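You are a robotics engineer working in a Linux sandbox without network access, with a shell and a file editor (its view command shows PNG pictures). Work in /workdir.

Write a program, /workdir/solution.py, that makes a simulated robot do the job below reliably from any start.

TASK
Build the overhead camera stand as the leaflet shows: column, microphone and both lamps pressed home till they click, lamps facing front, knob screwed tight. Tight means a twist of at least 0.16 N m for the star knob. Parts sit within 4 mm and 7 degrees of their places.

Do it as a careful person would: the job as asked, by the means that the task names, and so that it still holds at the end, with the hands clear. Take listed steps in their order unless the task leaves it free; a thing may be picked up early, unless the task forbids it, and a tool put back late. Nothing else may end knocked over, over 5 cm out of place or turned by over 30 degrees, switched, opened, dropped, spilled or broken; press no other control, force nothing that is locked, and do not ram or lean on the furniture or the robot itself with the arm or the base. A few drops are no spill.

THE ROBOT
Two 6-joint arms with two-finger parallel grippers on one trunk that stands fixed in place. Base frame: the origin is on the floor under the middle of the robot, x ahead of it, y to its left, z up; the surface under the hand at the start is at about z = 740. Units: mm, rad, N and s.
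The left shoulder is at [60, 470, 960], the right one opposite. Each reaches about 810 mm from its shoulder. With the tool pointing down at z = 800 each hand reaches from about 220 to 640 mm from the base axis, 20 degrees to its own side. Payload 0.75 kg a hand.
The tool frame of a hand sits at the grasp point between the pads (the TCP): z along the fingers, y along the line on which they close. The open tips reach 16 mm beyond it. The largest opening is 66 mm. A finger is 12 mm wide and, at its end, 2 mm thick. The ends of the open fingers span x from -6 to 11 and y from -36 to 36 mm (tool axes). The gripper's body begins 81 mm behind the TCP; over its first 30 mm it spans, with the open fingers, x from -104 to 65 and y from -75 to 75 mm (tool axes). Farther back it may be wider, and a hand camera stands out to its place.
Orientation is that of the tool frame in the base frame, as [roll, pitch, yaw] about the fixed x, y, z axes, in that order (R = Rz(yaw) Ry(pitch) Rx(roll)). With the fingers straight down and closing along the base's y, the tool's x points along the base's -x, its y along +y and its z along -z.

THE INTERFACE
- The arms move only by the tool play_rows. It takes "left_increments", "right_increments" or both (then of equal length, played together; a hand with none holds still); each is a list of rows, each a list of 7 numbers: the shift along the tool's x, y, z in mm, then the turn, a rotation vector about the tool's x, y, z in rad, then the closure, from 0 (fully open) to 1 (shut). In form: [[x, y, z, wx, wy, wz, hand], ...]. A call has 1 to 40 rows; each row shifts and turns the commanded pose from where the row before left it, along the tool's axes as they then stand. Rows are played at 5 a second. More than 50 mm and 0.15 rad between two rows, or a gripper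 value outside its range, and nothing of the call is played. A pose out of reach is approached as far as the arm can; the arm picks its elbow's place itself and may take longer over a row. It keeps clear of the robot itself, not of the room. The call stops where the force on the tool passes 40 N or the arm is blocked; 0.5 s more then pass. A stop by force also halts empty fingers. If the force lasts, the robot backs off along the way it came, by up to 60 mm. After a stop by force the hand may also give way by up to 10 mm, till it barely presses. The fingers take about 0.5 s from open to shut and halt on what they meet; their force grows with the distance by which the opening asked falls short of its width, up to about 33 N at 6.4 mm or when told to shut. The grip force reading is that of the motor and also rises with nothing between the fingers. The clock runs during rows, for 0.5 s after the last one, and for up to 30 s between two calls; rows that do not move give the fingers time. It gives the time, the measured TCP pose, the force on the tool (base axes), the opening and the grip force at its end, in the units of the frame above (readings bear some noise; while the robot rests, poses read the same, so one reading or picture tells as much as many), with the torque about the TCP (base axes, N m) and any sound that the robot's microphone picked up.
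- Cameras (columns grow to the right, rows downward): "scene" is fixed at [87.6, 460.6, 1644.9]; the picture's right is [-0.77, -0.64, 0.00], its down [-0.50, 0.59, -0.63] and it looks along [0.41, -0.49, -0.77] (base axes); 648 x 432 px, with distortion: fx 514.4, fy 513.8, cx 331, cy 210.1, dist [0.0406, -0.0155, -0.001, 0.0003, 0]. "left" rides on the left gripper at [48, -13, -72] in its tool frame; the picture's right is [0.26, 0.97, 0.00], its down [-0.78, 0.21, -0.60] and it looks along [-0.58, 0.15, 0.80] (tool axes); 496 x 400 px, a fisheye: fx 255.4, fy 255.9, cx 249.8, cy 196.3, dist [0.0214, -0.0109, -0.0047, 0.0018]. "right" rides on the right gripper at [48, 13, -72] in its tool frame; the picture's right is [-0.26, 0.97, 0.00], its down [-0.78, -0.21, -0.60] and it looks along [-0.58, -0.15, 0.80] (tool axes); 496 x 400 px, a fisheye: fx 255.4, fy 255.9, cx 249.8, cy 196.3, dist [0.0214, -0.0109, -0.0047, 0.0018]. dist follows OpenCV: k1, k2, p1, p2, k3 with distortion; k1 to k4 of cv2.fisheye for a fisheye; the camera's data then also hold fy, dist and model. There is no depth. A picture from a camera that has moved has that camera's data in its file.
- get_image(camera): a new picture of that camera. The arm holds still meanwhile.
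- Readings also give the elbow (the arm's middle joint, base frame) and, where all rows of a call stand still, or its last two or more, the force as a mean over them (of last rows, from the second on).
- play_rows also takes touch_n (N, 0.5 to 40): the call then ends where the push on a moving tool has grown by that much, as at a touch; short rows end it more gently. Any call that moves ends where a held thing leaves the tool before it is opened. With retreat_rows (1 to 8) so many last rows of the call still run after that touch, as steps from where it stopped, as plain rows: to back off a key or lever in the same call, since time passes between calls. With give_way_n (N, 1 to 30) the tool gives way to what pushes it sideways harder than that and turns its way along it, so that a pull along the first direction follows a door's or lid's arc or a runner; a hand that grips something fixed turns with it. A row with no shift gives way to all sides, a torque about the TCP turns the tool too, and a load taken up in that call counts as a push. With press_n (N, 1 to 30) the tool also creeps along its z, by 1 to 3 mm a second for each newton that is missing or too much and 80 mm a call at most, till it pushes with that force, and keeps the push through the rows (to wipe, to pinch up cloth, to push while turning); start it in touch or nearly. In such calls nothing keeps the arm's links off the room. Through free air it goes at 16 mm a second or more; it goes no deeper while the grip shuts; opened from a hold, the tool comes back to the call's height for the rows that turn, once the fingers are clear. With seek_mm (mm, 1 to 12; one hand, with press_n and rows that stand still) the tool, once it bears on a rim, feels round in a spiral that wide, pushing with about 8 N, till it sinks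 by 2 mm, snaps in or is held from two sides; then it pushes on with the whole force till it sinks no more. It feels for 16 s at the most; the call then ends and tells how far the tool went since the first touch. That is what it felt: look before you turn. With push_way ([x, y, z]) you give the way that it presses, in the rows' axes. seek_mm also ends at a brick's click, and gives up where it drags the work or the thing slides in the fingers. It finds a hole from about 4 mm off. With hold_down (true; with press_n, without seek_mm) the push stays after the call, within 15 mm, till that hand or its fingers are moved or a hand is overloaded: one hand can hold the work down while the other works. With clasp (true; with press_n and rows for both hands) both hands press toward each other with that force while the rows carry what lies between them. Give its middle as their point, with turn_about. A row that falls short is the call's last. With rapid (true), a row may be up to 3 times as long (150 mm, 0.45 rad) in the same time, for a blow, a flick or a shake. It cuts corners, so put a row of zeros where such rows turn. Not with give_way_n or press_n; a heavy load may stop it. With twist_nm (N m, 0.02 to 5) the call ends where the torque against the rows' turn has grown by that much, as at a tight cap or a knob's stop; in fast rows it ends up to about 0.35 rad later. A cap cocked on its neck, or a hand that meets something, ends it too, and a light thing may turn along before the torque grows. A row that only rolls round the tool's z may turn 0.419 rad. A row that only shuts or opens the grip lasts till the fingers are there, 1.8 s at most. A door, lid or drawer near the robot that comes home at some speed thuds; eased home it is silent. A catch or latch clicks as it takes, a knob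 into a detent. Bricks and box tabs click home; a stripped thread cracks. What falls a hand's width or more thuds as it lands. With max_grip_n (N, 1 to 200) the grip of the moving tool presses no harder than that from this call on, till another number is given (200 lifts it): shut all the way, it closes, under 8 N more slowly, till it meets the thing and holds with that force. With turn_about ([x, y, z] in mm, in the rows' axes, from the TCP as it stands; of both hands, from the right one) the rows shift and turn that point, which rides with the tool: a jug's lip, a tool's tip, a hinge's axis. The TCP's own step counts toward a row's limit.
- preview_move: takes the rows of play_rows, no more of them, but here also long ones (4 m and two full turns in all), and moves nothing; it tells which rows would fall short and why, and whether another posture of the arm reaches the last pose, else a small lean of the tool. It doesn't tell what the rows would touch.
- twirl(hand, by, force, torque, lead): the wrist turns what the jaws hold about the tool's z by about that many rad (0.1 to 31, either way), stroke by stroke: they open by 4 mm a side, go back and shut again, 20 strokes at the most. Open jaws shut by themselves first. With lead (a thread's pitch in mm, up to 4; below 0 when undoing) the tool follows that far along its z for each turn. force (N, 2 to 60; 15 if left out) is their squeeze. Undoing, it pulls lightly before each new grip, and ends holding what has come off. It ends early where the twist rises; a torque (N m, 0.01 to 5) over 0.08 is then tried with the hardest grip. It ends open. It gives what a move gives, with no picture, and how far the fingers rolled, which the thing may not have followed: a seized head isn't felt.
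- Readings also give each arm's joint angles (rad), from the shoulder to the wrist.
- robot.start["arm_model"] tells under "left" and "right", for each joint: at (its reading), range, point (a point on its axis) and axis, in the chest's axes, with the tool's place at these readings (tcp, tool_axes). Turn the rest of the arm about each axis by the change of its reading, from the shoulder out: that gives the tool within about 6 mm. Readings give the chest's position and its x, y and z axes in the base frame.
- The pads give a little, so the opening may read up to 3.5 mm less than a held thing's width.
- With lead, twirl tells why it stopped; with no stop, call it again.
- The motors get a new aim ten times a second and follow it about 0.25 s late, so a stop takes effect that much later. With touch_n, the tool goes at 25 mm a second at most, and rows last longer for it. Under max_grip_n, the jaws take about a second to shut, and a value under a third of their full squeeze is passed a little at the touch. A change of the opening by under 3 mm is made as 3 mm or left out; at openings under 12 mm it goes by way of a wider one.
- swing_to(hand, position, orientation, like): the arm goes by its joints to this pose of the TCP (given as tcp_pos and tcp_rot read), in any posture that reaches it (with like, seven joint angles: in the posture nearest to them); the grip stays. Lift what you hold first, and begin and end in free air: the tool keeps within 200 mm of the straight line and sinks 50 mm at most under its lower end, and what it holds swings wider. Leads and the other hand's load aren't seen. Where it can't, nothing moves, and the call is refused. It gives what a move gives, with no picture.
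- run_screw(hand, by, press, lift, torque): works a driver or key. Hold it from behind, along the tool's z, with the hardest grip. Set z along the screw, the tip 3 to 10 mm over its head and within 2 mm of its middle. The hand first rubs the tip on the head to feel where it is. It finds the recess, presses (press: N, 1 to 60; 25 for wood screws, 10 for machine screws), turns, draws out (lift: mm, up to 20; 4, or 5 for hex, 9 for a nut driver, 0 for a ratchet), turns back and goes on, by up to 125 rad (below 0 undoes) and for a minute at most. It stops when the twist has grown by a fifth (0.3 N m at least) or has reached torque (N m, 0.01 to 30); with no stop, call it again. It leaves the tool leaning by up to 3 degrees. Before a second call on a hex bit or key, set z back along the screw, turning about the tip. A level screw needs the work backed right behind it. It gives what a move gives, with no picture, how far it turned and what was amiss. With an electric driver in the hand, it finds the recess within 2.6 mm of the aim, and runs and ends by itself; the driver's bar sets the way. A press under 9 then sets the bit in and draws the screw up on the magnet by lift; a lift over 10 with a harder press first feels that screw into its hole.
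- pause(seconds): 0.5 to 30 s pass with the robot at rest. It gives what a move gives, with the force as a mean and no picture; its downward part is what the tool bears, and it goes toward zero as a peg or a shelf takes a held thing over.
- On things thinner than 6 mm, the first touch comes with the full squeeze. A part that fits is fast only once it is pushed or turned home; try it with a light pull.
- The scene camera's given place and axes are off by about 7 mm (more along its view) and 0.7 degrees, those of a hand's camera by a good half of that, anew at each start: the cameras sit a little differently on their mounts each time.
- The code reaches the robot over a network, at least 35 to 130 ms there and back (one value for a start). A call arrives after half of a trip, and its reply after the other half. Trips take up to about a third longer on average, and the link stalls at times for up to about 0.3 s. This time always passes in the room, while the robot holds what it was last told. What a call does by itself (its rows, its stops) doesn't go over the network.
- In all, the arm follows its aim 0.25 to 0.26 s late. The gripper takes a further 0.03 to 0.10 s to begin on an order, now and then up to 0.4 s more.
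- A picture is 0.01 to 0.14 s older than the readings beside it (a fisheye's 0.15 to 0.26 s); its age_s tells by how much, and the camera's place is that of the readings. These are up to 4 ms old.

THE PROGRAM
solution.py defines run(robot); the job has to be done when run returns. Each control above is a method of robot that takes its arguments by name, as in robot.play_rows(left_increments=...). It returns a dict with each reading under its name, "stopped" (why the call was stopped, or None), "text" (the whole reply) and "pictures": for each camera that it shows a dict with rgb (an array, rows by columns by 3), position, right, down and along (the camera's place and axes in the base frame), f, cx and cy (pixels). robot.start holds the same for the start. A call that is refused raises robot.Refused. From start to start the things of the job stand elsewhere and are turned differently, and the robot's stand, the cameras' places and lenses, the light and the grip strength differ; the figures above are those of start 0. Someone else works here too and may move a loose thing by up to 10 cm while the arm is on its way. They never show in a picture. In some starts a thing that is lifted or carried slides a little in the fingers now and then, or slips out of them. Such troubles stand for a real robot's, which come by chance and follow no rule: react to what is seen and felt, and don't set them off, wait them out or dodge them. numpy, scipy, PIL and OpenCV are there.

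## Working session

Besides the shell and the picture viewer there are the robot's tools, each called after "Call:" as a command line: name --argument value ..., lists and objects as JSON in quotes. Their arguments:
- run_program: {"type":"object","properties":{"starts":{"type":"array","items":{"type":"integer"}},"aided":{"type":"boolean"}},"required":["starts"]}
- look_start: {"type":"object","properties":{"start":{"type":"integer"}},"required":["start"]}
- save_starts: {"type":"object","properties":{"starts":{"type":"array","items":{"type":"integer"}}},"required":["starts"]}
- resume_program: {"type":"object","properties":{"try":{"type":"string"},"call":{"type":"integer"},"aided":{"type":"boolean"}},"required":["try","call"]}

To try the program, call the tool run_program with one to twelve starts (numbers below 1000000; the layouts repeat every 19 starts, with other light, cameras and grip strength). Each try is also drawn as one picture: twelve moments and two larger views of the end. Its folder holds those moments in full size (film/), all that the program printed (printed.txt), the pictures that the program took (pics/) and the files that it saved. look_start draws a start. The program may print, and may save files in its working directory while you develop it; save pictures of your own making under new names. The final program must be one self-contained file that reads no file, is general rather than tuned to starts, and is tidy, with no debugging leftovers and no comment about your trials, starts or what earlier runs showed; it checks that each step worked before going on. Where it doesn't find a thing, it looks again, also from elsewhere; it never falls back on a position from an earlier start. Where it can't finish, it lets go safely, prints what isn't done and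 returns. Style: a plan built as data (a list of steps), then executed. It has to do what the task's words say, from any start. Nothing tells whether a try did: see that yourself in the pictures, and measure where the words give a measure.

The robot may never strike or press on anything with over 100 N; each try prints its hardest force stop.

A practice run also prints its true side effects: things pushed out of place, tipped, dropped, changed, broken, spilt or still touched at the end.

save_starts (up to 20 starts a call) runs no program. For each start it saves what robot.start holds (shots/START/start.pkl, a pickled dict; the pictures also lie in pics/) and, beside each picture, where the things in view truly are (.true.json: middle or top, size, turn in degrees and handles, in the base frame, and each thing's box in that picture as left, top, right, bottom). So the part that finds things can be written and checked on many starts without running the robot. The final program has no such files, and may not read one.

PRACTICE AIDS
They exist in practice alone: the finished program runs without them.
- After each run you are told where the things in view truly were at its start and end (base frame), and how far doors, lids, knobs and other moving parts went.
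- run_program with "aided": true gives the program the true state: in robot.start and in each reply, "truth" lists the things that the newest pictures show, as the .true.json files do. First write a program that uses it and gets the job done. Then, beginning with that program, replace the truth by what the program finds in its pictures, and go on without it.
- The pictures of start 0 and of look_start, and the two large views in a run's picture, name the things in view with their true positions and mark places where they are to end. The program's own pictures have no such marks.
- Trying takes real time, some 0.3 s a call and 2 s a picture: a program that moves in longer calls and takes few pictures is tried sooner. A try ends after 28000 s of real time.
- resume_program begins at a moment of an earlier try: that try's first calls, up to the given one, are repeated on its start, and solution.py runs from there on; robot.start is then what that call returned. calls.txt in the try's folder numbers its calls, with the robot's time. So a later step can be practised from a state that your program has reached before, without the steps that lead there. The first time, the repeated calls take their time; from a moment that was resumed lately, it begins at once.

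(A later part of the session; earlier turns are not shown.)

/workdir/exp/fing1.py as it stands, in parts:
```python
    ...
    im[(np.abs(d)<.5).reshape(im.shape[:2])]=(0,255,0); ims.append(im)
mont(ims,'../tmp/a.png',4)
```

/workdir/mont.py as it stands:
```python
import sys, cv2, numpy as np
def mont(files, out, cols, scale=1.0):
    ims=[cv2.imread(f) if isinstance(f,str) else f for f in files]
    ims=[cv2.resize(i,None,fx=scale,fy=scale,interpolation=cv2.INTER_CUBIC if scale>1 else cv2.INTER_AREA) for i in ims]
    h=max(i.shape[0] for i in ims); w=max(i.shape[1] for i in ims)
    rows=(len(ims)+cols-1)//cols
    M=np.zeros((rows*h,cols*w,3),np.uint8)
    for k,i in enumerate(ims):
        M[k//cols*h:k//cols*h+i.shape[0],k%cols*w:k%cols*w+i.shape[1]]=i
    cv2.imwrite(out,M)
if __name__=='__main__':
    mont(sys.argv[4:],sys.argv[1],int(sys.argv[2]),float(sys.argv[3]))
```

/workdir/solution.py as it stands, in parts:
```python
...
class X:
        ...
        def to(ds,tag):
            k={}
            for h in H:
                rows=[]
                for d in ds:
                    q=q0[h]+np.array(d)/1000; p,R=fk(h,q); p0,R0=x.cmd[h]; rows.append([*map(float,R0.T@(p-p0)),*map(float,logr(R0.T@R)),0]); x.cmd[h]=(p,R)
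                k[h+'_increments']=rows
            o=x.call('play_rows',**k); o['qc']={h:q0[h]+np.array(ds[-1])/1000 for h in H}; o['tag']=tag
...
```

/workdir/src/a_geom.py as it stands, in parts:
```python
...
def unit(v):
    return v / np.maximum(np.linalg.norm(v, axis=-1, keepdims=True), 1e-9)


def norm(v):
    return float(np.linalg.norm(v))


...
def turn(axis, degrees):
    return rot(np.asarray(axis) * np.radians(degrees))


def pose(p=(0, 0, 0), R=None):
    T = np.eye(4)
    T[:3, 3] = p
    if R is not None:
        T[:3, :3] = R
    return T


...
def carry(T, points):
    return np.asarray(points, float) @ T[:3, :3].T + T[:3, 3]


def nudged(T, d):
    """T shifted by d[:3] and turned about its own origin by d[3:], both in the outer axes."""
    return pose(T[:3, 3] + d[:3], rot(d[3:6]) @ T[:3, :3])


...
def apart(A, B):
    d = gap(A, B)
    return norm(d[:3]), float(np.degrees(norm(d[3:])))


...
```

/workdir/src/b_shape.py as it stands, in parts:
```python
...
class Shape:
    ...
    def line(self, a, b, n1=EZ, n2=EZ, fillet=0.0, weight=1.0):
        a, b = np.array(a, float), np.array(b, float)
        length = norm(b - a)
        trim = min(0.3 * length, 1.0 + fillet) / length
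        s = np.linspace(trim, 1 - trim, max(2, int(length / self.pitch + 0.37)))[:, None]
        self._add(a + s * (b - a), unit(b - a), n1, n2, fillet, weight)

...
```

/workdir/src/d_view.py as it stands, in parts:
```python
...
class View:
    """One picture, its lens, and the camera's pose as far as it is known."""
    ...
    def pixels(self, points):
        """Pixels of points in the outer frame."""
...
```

```bash
cd /workdir; python3 -c "
import pickle,numpy as np,cv2
from mont import mont
L=pickle.load(open('runs/004_start2/log.pkl','rb'))
ims=[cv2.rotate(np.ascontiguousarray(o['pictures'][k['camera']]['rgb'][...,::-1]),cv2.ROTATE_180) for n,k,o in L if n=='get_image' and k['camera']!='scene']
print(len(ims))
mont(ims[::3][:16],'tmp/a.png',4,0.9)
"
```

```text
45
```

View /workdir/tmp/a.png

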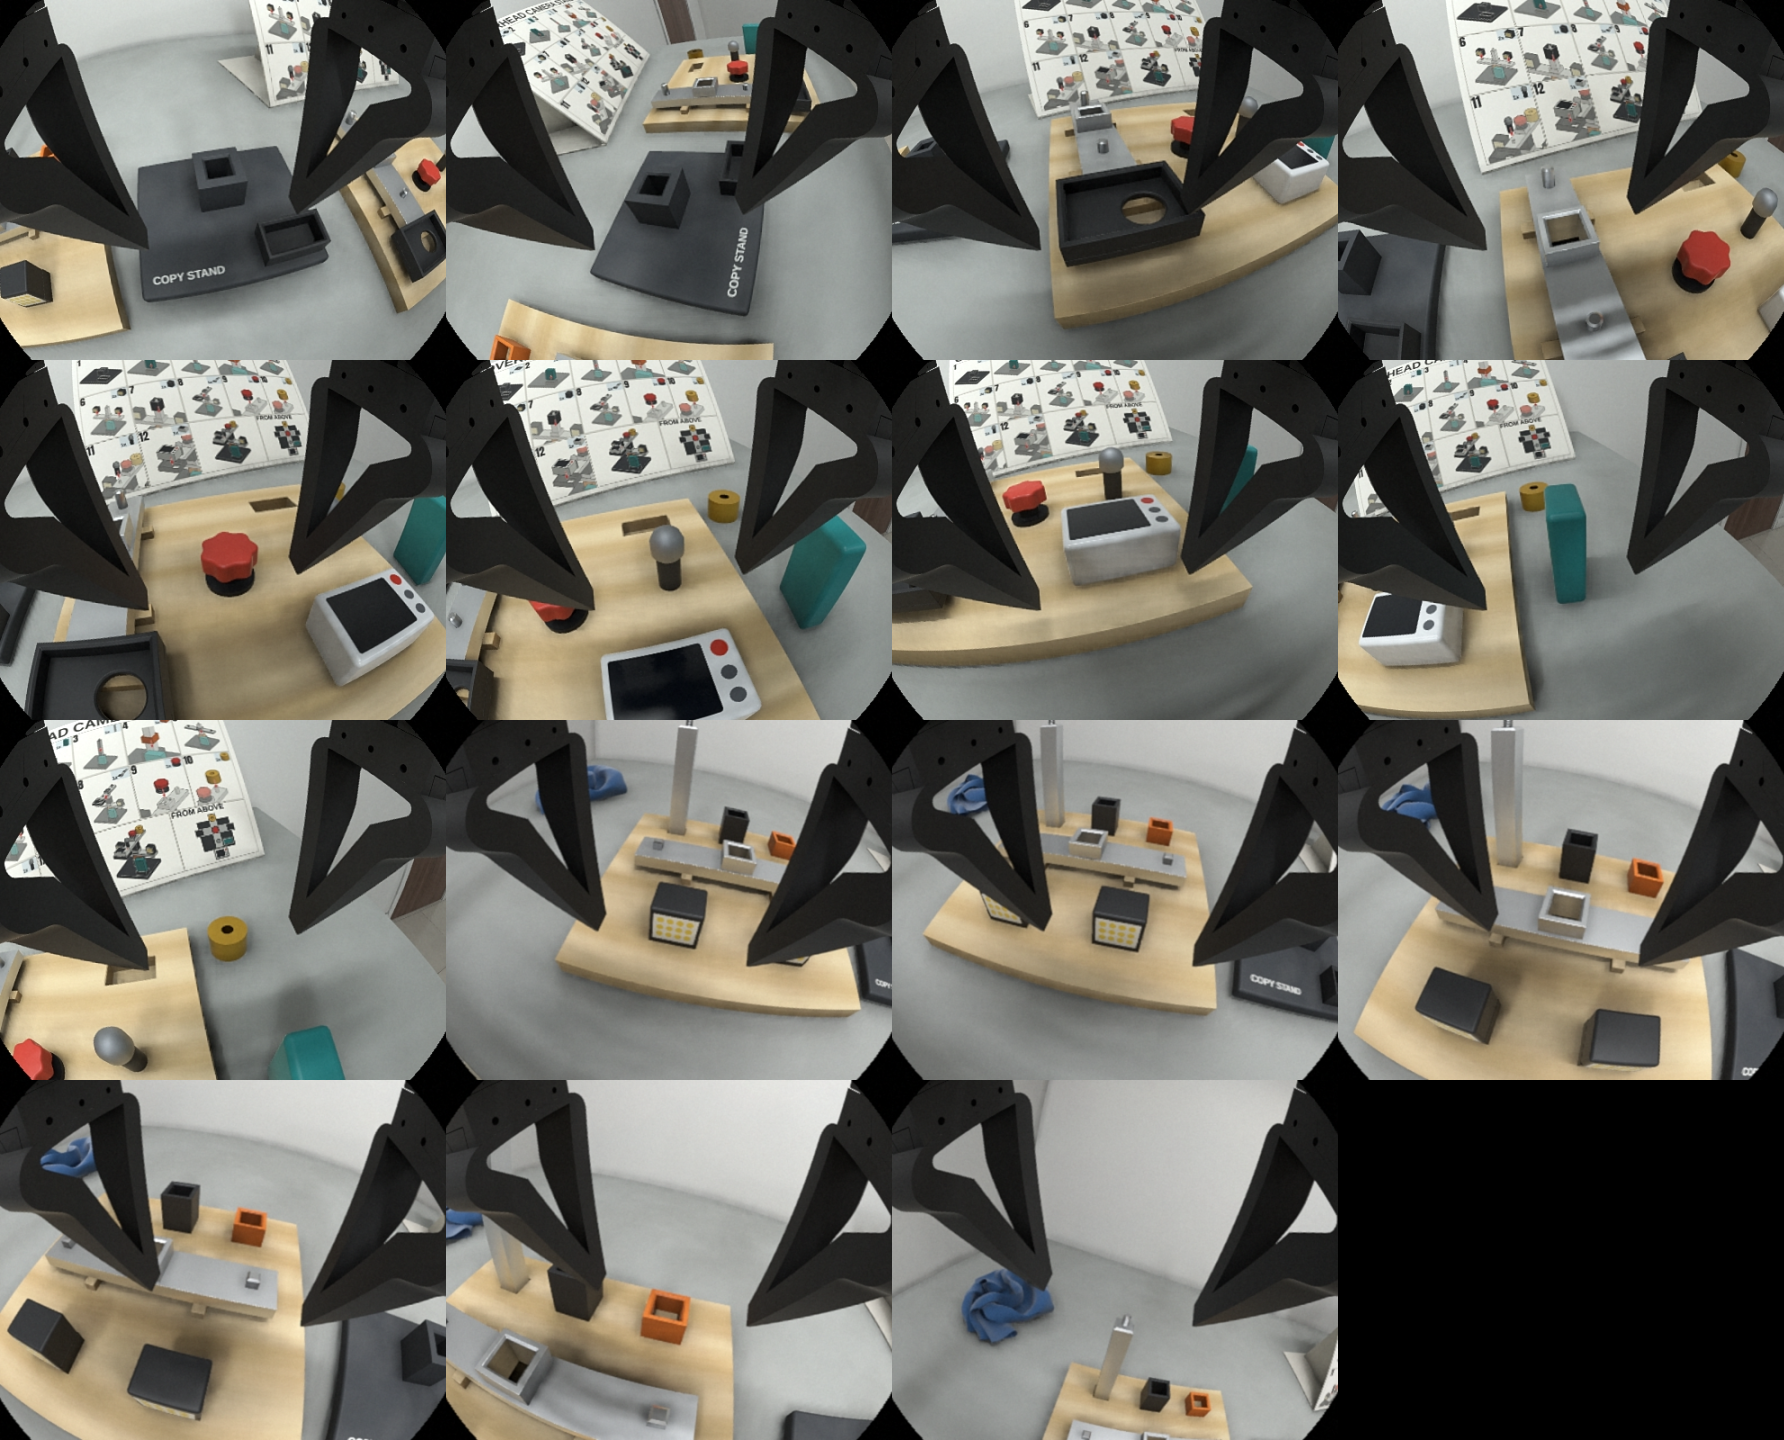

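View /workdir/runs/003_start0/pics/014_right.png

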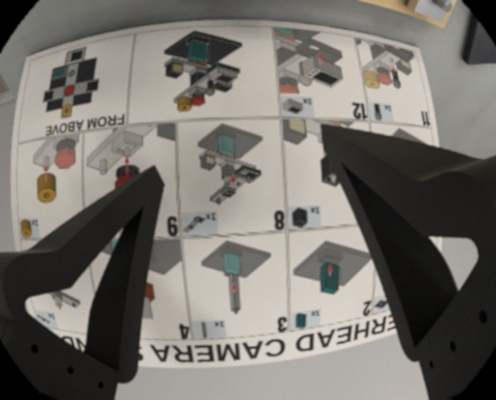

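```bash
cd /workdir; cat > exp/q1.py <<'E'
import pickle,numpy as np,sys
sys.path.insert(0,'exp')
np.set_printoptions(precision=2,suppress=True,linewidth=170)
L=pickle.load(open('runs/006_start5/log.pkl','rb'))
seen=set()
for n,k,o in L[:34]:
    if n=='play_rows': print(k['right_increments'][-1][-1] if 'right_increments' in k else None,o['left_grip_width'],o['right_grip_width'],o['right_grip_force'],o['clock'],end=' | ')
print()
for r in ('005_start0','006_start5','007_start13'):
  L=pickle.load(open(f'runs/{r}/log.pkl','rb')); t=0
  for n,k,o in L:
    if 'text' in o:
        for l in o['text'].split('\n'):
            if not l.startswith(('clock','left_','right_','chest')):
                key=''.join(c for c in l if c.isalpha())[:60]
                if key not in seen: seen.add(key); print(n,'::',l[:330])
    if n=='swing_to': print('swing',o['clock']-t)
    t=o.get('clock',t)
    if o.get('stopped') and o['stopped'][:20] not in seen: seen.add(o['stopped'][:20]); print('STOP',o['stopped'])
print([k for k in o])
E
python3 exp/q1.py | cut -c1-420 | head -50
```

```text
None 66.0 66.0 0.1 3.4 | 0.0 66.0 66.0 0.0 7.0 | 0 66.0 66.0 0.1 8.4 | 0.2 53.0 53.0 0.1 11.4 | 0.4 40.0 40.0 0.0 14.4 | 0.6 26.0 26.0 0.0 17.3 | 0.8 13.0 13.0 0.1 20.3 | 0.9 5.9 5.9 0.1 23.4 | 1 0.0 0.0 26.0 26.5 | 0.0 0.0 66.0 0.0 31.9 | 0 0.0 66.0 0.0 33.1 | 0 0.0 66.0 0.0 34.3 | 
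preview_move :: right hand would fall short: row 2 (row 2: the arm is stretched; short by 374.0 mm and 0.0 rad; no clear posture reaches the last pose from here)
play_rows :: left joints allow a turn about the tool's z of: [3.142, -2.793]
play_rows :: right joints allow a turn about the tool's z of: [2.094, -4.014]
play_rows :: stopped in row 5 (right hand): the force on the tool changed by as much as was asked; the commanded pose now lies on the row's line, as far along as the tool got
STOP stopped in row 5 (right hand): the force on the tool changed by as much as was asked; the commanded pose now lies on the row's line, as far along as the tool got
play_rows :: stops so far: 1, the hardest at 40 N
play_rows :: stopped in row 3 (right hand): the force on the tool passed its limit at 40 N (the readings are from after the stop); the commanded pose is now the measured one
STOP stopped in row 3 (right hand): the force on the tool passed its limit at 40 N (the readings are from after the stop); the commanded pose is now the measured one
STOP stopped in row 1 (right hand): the force on the tool passed its limit at 40 N (the readings are from after the stop); the commanded pose is now the measured one
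STOP stopped in row 13 (right hand): the force on the tool passed its limit at 52 N (the readings are from after the stop); the commanded pose is now the measured one
swing 1.5999999999999943
get_image :: taken
STOP stopped in row 2 (right hand): the force on the tool passed its limit at 40 N (the readings are from after the stop); the commanded pose is now the measured one
play_rows :: stopped in row 1 (right hand): the held thing left the tool; the commanded pose is now the measured one
['stopped', 'text', 'clock', 'left_tcp_pos', 'left_tcp_rot', 'left_wrist_force', 'left_ft_torque', 'left_grip_width', 'left_grip_force', 'left_joint angles', 'left_elbow', 'right_tcp_pos', 'right_tcp_rot', 'right_wrist_force', 'right_ft_torque', 'right_grip_width', 'right_grip_force', 'right_joint angles', 'right_elbow', "left joints allow a turn about the tool's z of", "right joints allow a turn about the tool's z o
```

```bash
cd /workdir; cat > exp/top.py <<'E'
from mdl import *
sys.path.insert(0,'/workdir'); from mont import mont
ims=[]
for s in range(19):
    st=pickle.load(open(f'/workdir/shots/{s}/start.pkl','rb')); v=View(st['pictures']['scene'])
    xs=np.arange(850,120,-3.);ys=np.arange(650,-650,-3.); X,Y=np.meshgrid(xs,ys,indexing='ij')
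    uv=v.pixels(np.stack([X,Y,0*X+740],-1)).astype(np.float32); im=cv2.remap(v.rgb[...,::-1].copy(),uv,None,cv2.INTER_LINEAR)
    for x in(200,300): cv2.line(im,(0,int((850-x)/3)),(500,int((850-x)/3)),(0,0,255),1)
    cv2.putText(im,str(s),(5,20),0,.7,(0,0,255),2); ims.append(im)
mont(ims,'../tmp/a.png',4)
E
cd exp && python3 top.py
```

```text
(no output)
```

View /workdir/tmp/a.png

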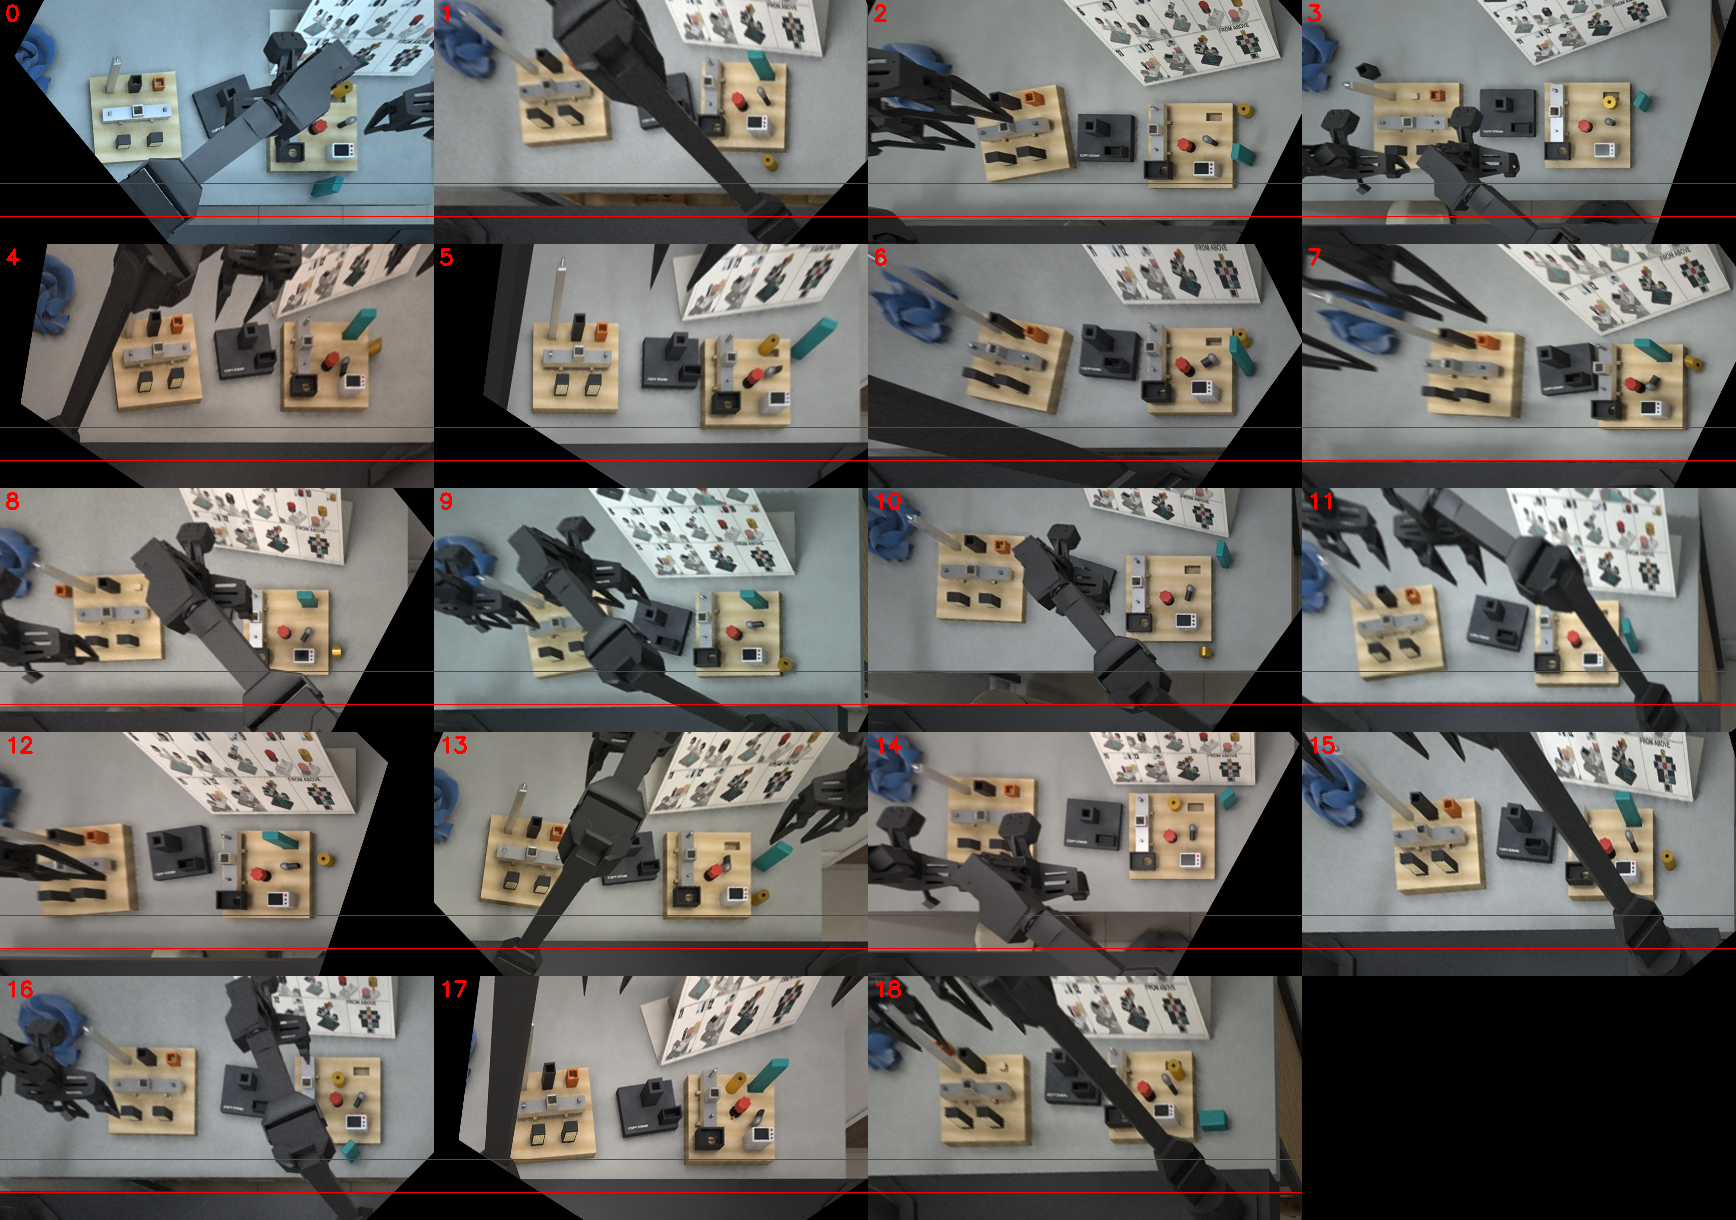

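```bash
cd /workdir; cat > src/c_arm.py <<'E'
# ---------------------------------------------------------------- arms
UPPER_ARM, FOREARM, WRIST_TO_TCP = np.array([59.55, 0, 300]), 300.0, 199.8
ELBOW_SET = np.arctan2(UPPER_ARM[0], UPPER_ARM[2])
JOINT_LOW = np.array([-2.9, -1.7, ELBOW_SET + 0.42, -2.9, 0.22, -2.95])
JOINT_HIGH = np.array([2.9, 1.1, 2.75, 2.9, 2.08, 2.95])
JOINT_LAG = np.array([[-4, -24, -8, -4, -6, -5.5], [3, 16, 6, 3, 5, 5.5]]) / 1000
WIDEST = 66.0


class Trouble(Exception):
    """Something has not gone as it was meant to."""


def facing(heading, lean=0.0):
    """Tool axes with the fingers down, leant by some degrees toward a heading."""
    return turn(EZ, heading) @ turn(EY, -lean) @ np.diag([-1.0, 1.0, -1.0])


class Arm:
    """One arm. Its joints are read with constant errors, which the pictures bring to light."""

    def __init__(self, robot, side):
        self.robot, self.side = robot, side
        model = robot.start['arm_model'][side]
        self.shoulder = np.array(robot.start['chest position']) + model['point'][1]
        self.outward = np.sign(self.shoulder[1])
        self.offset = np.zeros(6)
        self.read(robot.start)
        self.bracket = inv(self.chain(self.q)[0]) @ View(robot.start['pictures'][side]).T
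        self.mount = self.bracket.copy()
        self.aim, self.lag, self.sense = self.q.copy(), JOINT_LAG.copy(), np.zeros(6)
        self.opening, self.load = WIDEST, None

    def chain(self, q):
        """The tool's pose, its Jacobian, and the places of elbow and wrist."""
        waist = rot(EZ * q[0])
        fore = waist @ rot(EY * (q[1] + q[2]))
        rolled = fore @ rot(EZ * q[3])
        R = rolled @ rot(EY * q[4]) @ rot(EZ * q[5])
        elbow = self.shoulder + waist @ rot(EY * q[1]) @ UPPER_ARM
        wrist = elbow + FOREARM * fore[:, 2]
        p = wrist + WRIST_TO_TCP * R[:, 2]
        axes = np.array([EZ, waist[:, 1], waist[:, 1], fore[:, 2], rolled[:, 1], R[:, 2]])
        levers = p - np.array([self.shoulder, self.shoulder, elbow, wrist, wrist, wrist])
        return pose(p, R), np.vstack([np.cross(axes, levers).T, axes.T]), elbow, wrist

    def solve(self, T):
        """Joint angles for one tool pose or for many."""
        R = T[..., :3, :3]
        x, y, z = np.moveaxis(T[..., :3, 3] - WRIST_TO_TCP * R[..., 2] - self.shoulder, -1, 0)
        upper, far = norm(UPPER_ARM), np.sqrt(x * x + y * y + z * z)
        bend = np.arccos(np.clip((far ** 2 - upper ** 2 - FOREARM ** 2) / (2 * upper * FOREARM), -1, 1))
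        rise = np.arctan2(np.hypot(x, y), z) - np.arctan2(FOREARM * np.sin(bend), upper + FOREARM * np.cos(bend))
        waist, pitch = np.arctan2(y, x), rise + bend
        c, s, cp, sp = np.cos(waist), np.sin(waist), np.cos(pitch), np.sin(pitch)
        back = np.stack([c * cp, s * cp, -sp, -s, c, 0 * c, c * sp, s * sp, cp], -1)
        M = back.reshape(R.shape) @ R
        return np.stack([waist, rise - ELBOW_SET, bend + ELBOW_SET, np.arctan2(M[..., 1, 2], M[..., 0, 2]),
                         np.arccos(np.clip(M[..., 2, 2], -1, 1)), np.arctan2(M[..., 2, 1], -M[..., 2, 0])], -1)

    def room(self, q):
        """How far the joints are from their limits, in rad."""
        return np.minimum(q - self.offset - JOINT_LOW, JOINT_HIGH - q + self.offset).min(-1)

    @property
    def joints(self):
        return self.q + self.offset

    @property
    def T(self):
        return self.chain(self.joints)[0]

    def read(self, reply):
        R = Rotation.from_euler('xyz', reply[self.side + '_tcp_rot']).as_matrix()
        self.q = self.solve(pose(reply[self.side + '_tcp_pos'], R))
        self.width = reply[self.side + '_grip_width']
        self.force = np.array(reply.get(self.side + '_mean force', reply[self.side + '_wrist_force']))
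        self.stopped = reply['stopped']
        self.clicked = 'click' in reply['text']

    def command(self, aims, rest=2, **options):
        """Take the motors' aim through these joint angles, a row or more for each."""
        closure = float(np.clip(1 - self.opening / WIDEST, 0, 1))
        rows, T = [], self.chain(self.aim)[0]
        for aim in aims:
            d = gap(self.chain(aim)[0], T)
            n = int(max(norm(d[:3]) / 48, norm(d[3:]) / 0.14)) + 1
            for _ in range(n):
                rows.append([*map(float, (d.reshape(2, 3) @ T[:3, :3]).ravel() / n), closure])
                T = nudged(T, d / n)
        rows += [[0.0] * 6 + [closure]] * rest
        for i in range(0, len(rows), 40):
            self.read(self.robot.play_rows(**{self.side + '_increments': rows[i:i + 40]}, **options))
            if self.stopped:
                self.aim, self.sense = self.q.copy(), np.zeros(6)
                return False
        self.aim = self.solve(T)
        return True

    def follow(self, path, free=True, **options):
        """Go through these joint angles, aiming beyond them by what friction holds back."""
        start, before = self.q, self.sense
        here, aims = start, []
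        for q in np.asarray(path) - self.offset:
            self.sense = np.clip(self.sense + (q - here) / 0.0006, -1, 1)
            aims.append(q + self.lag.mean(0) + self.sense * (self.lag[1] - self.lag[0]) / 2)
            here = q
        done = self.command(aims, **options)
        if done and free:
            miss = np.where(np.abs(self.sense) == 1, here - self.q, 0)
            reversed_ = (before * self.sense < 0) & (np.abs(here - start).max() < 0.05)
            self.lag += [miss * ((self.sense < 0) | ~reversed_), miss * ((self.sense > 0) | ~reversed_)]
            band = JOINT_LAG[1] - JOINT_LAG[0]
            band = np.clip(self.lag[1] - self.lag[0], 0.5 * band, 1.5 * band)
            self.lag = self.lag.mean(0) + [-band / 2, band / 2]
        return done

    def straight(self, A, B, step):
        """Joint angles along the straight way from A to B, in steps that ease off at the end."""
        d = gap(B, A)
        n = int(1.3 * max(norm(d[:3]) / step, norm(d[3:]) / 0.1)) + 1
        shares = np.sin(np.arange(1, n + 1) * np.pi / 2 / n)
        return self.solve(np.array([nudged(A, s * d) for s in shares]))

    def glide(self, T, step=12.0, **options):
        path = self.straight(self.T, T, step)
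        if self.room(path).min() < -0.12:
            raise Trouble('the way is out of reach')
        return self.follow(path, **options)

    def settle(self, T, within=0.7, point=(0, 0, 0), tries=4):
        """Correct the pose until a point of the tool is where it should be."""
        for _ in range(tries):
            miss = carry(T, point) - carry(self.T, point)
            if norm(miss * [1, 1, 0.6]) < within and apart(T, self.T)[1] < 0.4 + 0.2 * within:
                break
            self.glide(T)

    def grip(self, opening, **options):
        self.opening = opening
        return self.command([], rest=5, **options)

    def resync(self):
        """In free air, give the motors an aim that is known."""
        T = self.chain(self.q)[0]
        aim = self.q.copy()
        self.read(self.robot.swing_to(hand=self.side, position=T[:3, 3].tolist(),
                                      orientation=Rotation.from_matrix(T[:3, :3]).as_euler('xyz').tolist()))
        self.aim, self.lag, self.sense = aim, JOINT_LAG.copy(), np.zeros(6)

    def picture(self):
        view = View(self.robot.get_image(camera=self.side)['pictures'][self.side])
        view.arm, view.q, view.opening = self, self.solve(view.T @ inv(self.bracket)), self.width
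        view.T = self.chain(view.q + self.offset)[0] @ self.mount
        return view


E
cat > src/x_dev.py <<'E'
# ---------------------------------------------------------------- development only
import pickle, time, traceback
np.set_printoptions(precision=2, suppress=True, linewidth=200)


class Logged:
    def __init__(self, robot):
        self.robot, self.start, self.Refused, self.n, self.last = robot, robot.start, robot.Refused, 0, robot.start
        self.truth = robot.start.get('truth')
        self.f = open('log.pk', 'wb')
        pickle.dump(('start', None, robot.start), self.f)
        global ROBOT
        ROBOT = self

    def __getattr__(self, name):
        if name.startswith('__'):
            raise AttributeError(name)

        def call(**k):
            o = getattr(self.robot, name)(**k)
            self.n += 1
            if 'clock' in o:
                self.last = o
            pickle.dump((name, k, o), self.f)
            self.f.flush()
            extra = [l[:150] for l in o['text'].split('\n') if not l.startswith(('clock', 'left', 'right_', 'right j', 'chest', 'taken', 'truth', 'stops so'))]
            if extra:
                note('   <', name, *extra)
            return o
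        return call


ROBOT = None


def note(*a):
    head = f"[{ROBOT.n} {ROBOT.last.get('clock', 0):.0f}s]" if ROBOT else ''
    with open('notes.txt', 'a') as f:
        print(head, *[np.round(b, 2) if isinstance(b, (float, np.ndarray)) else b for b in a], file=f)


E
cat > src/e1.py <<'E'
def run(robot):
    robot = Logged(robot)
    arms = [Arm(robot, s) for s in ('left', 'right')]
    tr = {t['name']: np.array(t['centre'], float) for t in robot.start['truth']}
    def go(a, T):
        q0, q1 = a.joints, a.solve(T)
        if a.room(q1) < 0:
            note('skip', q1); return False
        n = int(1.4 * max(np.abs(q1 - q0).max() / .1, norm(T[:3, 3] - a.T[:3, 3]) / 40)) + 1
        a.follow([q0 + (q1 - q0) * (1 - np.cos(np.pi * (i + 1) / n)) / 2 for i in range(n)], rest=3)
        e0 = gap(T, a.T); a.settle(T); note(a.side, e0[:3], gap(T, a.T)[:3], a.lag.mean(0) * 1000, (a.lag[1] - a.lag[0]) * 1000)
        return True
    park = lambda a: pose((330, a.outward * 500, 1030), facing(0))
    for a in arms: go(a, park(a))
    for a in arms:
        s = a.outward
        for (x, y, z, h, l), w in zip(((440, 430, 1020, 15, -12), (440, 270, 1020, 0, -10), (370, 140, 1000, -45, -5)), (66, 66, 66)):
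            go(a, pose((x, s * y, z), facing(s * h, l))); a.picture()
        a.grip(20); a.picture(); a.grip(66)
        c = tr.get('column parts board' if s > 0 else 'boom parts board', np.array([470, s * 260, 753.]))
        b = tr.get('camera stand base', np.array([490, -20, 766.]))
        for P, h, l in ((c + [0, s * 60, 0], s * 35, -10), (c + [0, -s * 20, 0], -s * 35, 0), (b, -s * 45, 10)):
            R = facing(h, l); d = R @ unit(np.array([-.35, 0.1 * s, .93]))
            eye = P + d * (P[2] - (1020 if s > 0 else 1000)) / -d[2]
            if go(a, pose(eye - R @ a.mount[:3, 3], R)): a.picture()
        go(a, park(a))
    if abs(arms[0].robot.start['left_tcp_pos'][0] - 343.6) < .2 and abs(arms[0].robot.start['left_tcp_pos'][1] - 86.4) < .2:
        L, R = arms
        go(L, pose((330, 170, 1060), facing(-80, 45)))
        for h in (0, 90, 45, 180):
            go(R, pose((360, -130, 960), facing(h))); L.picture(); robot.get_image(camera='scene')
E
cat > build.sh <<'E'
#!/bin/bash
# build.sh OUT parts...
out=$1; shift; cd /workdir; for p in "$@"; do cat src/$p.py; done > $out; python3 -m py_compile $out && wc -l $out
E
chmod +x build.sh; ./build.sh solution.py a_geom b_shape c_arm d_view x_dev e1
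cat > exp/t1.py <<'E'
import pickle
for f in ('a_geom','b_shape','c_arm','d_view'): exec(open(f'/workdir/src/{f}.py').read())
np.set_printoptions(precision=3,suppress=True)
class R: start=pickle.load(open('/workdir/shots/1/start.pkl','rb'))
for s in('left','right'):
    a=Arm(R,s); print(a.q,R.start[s+'_joint angles'],a.T[:3,3],R.start[s+'_tcp_pos'],a.mount[:3,3], a.chain(a.q)[2],R.start[s+'_elbow'])
print(a.solve(pose((360, -130, 960), facing(180))),Arm(R,'left').solve(pose((330, 170, 1060), facing(-80, 45))))
E
python3 exp/t1.py
```

```text
583 solution.py
[0.693 0.044 1.64  0.001 1.494 0.693] [-0.693, 0.044, 0.0, 1.641, -0.002, 1.494, -0.691] [ 339.6  702.2 1023.7] [339.6, 702.2, 1023.7] [ 48.871 -13.686 -73.27 ] [ 115.854  516.278 1257.112] [115.9, 516.1, 1257.1]
[0.644 0.176 1.445 0.002 1.532 0.642] [0.644, 0.176, 0.0, 1.445, 0.003, 1.532, 0.641] [ 386.5 -224.7 1030.1] [386.5, -224.7, 1030.1] [ 49.512  12.469 -73.079] [ 148.852 -403.421 1244.966] [148.9, -403.0, 1245.0]
[ 0.848  0.354  1.422  0.     1.366 -2.294] [-0.58  -0.194  1.982 -0.721  0.896  1.147]
```

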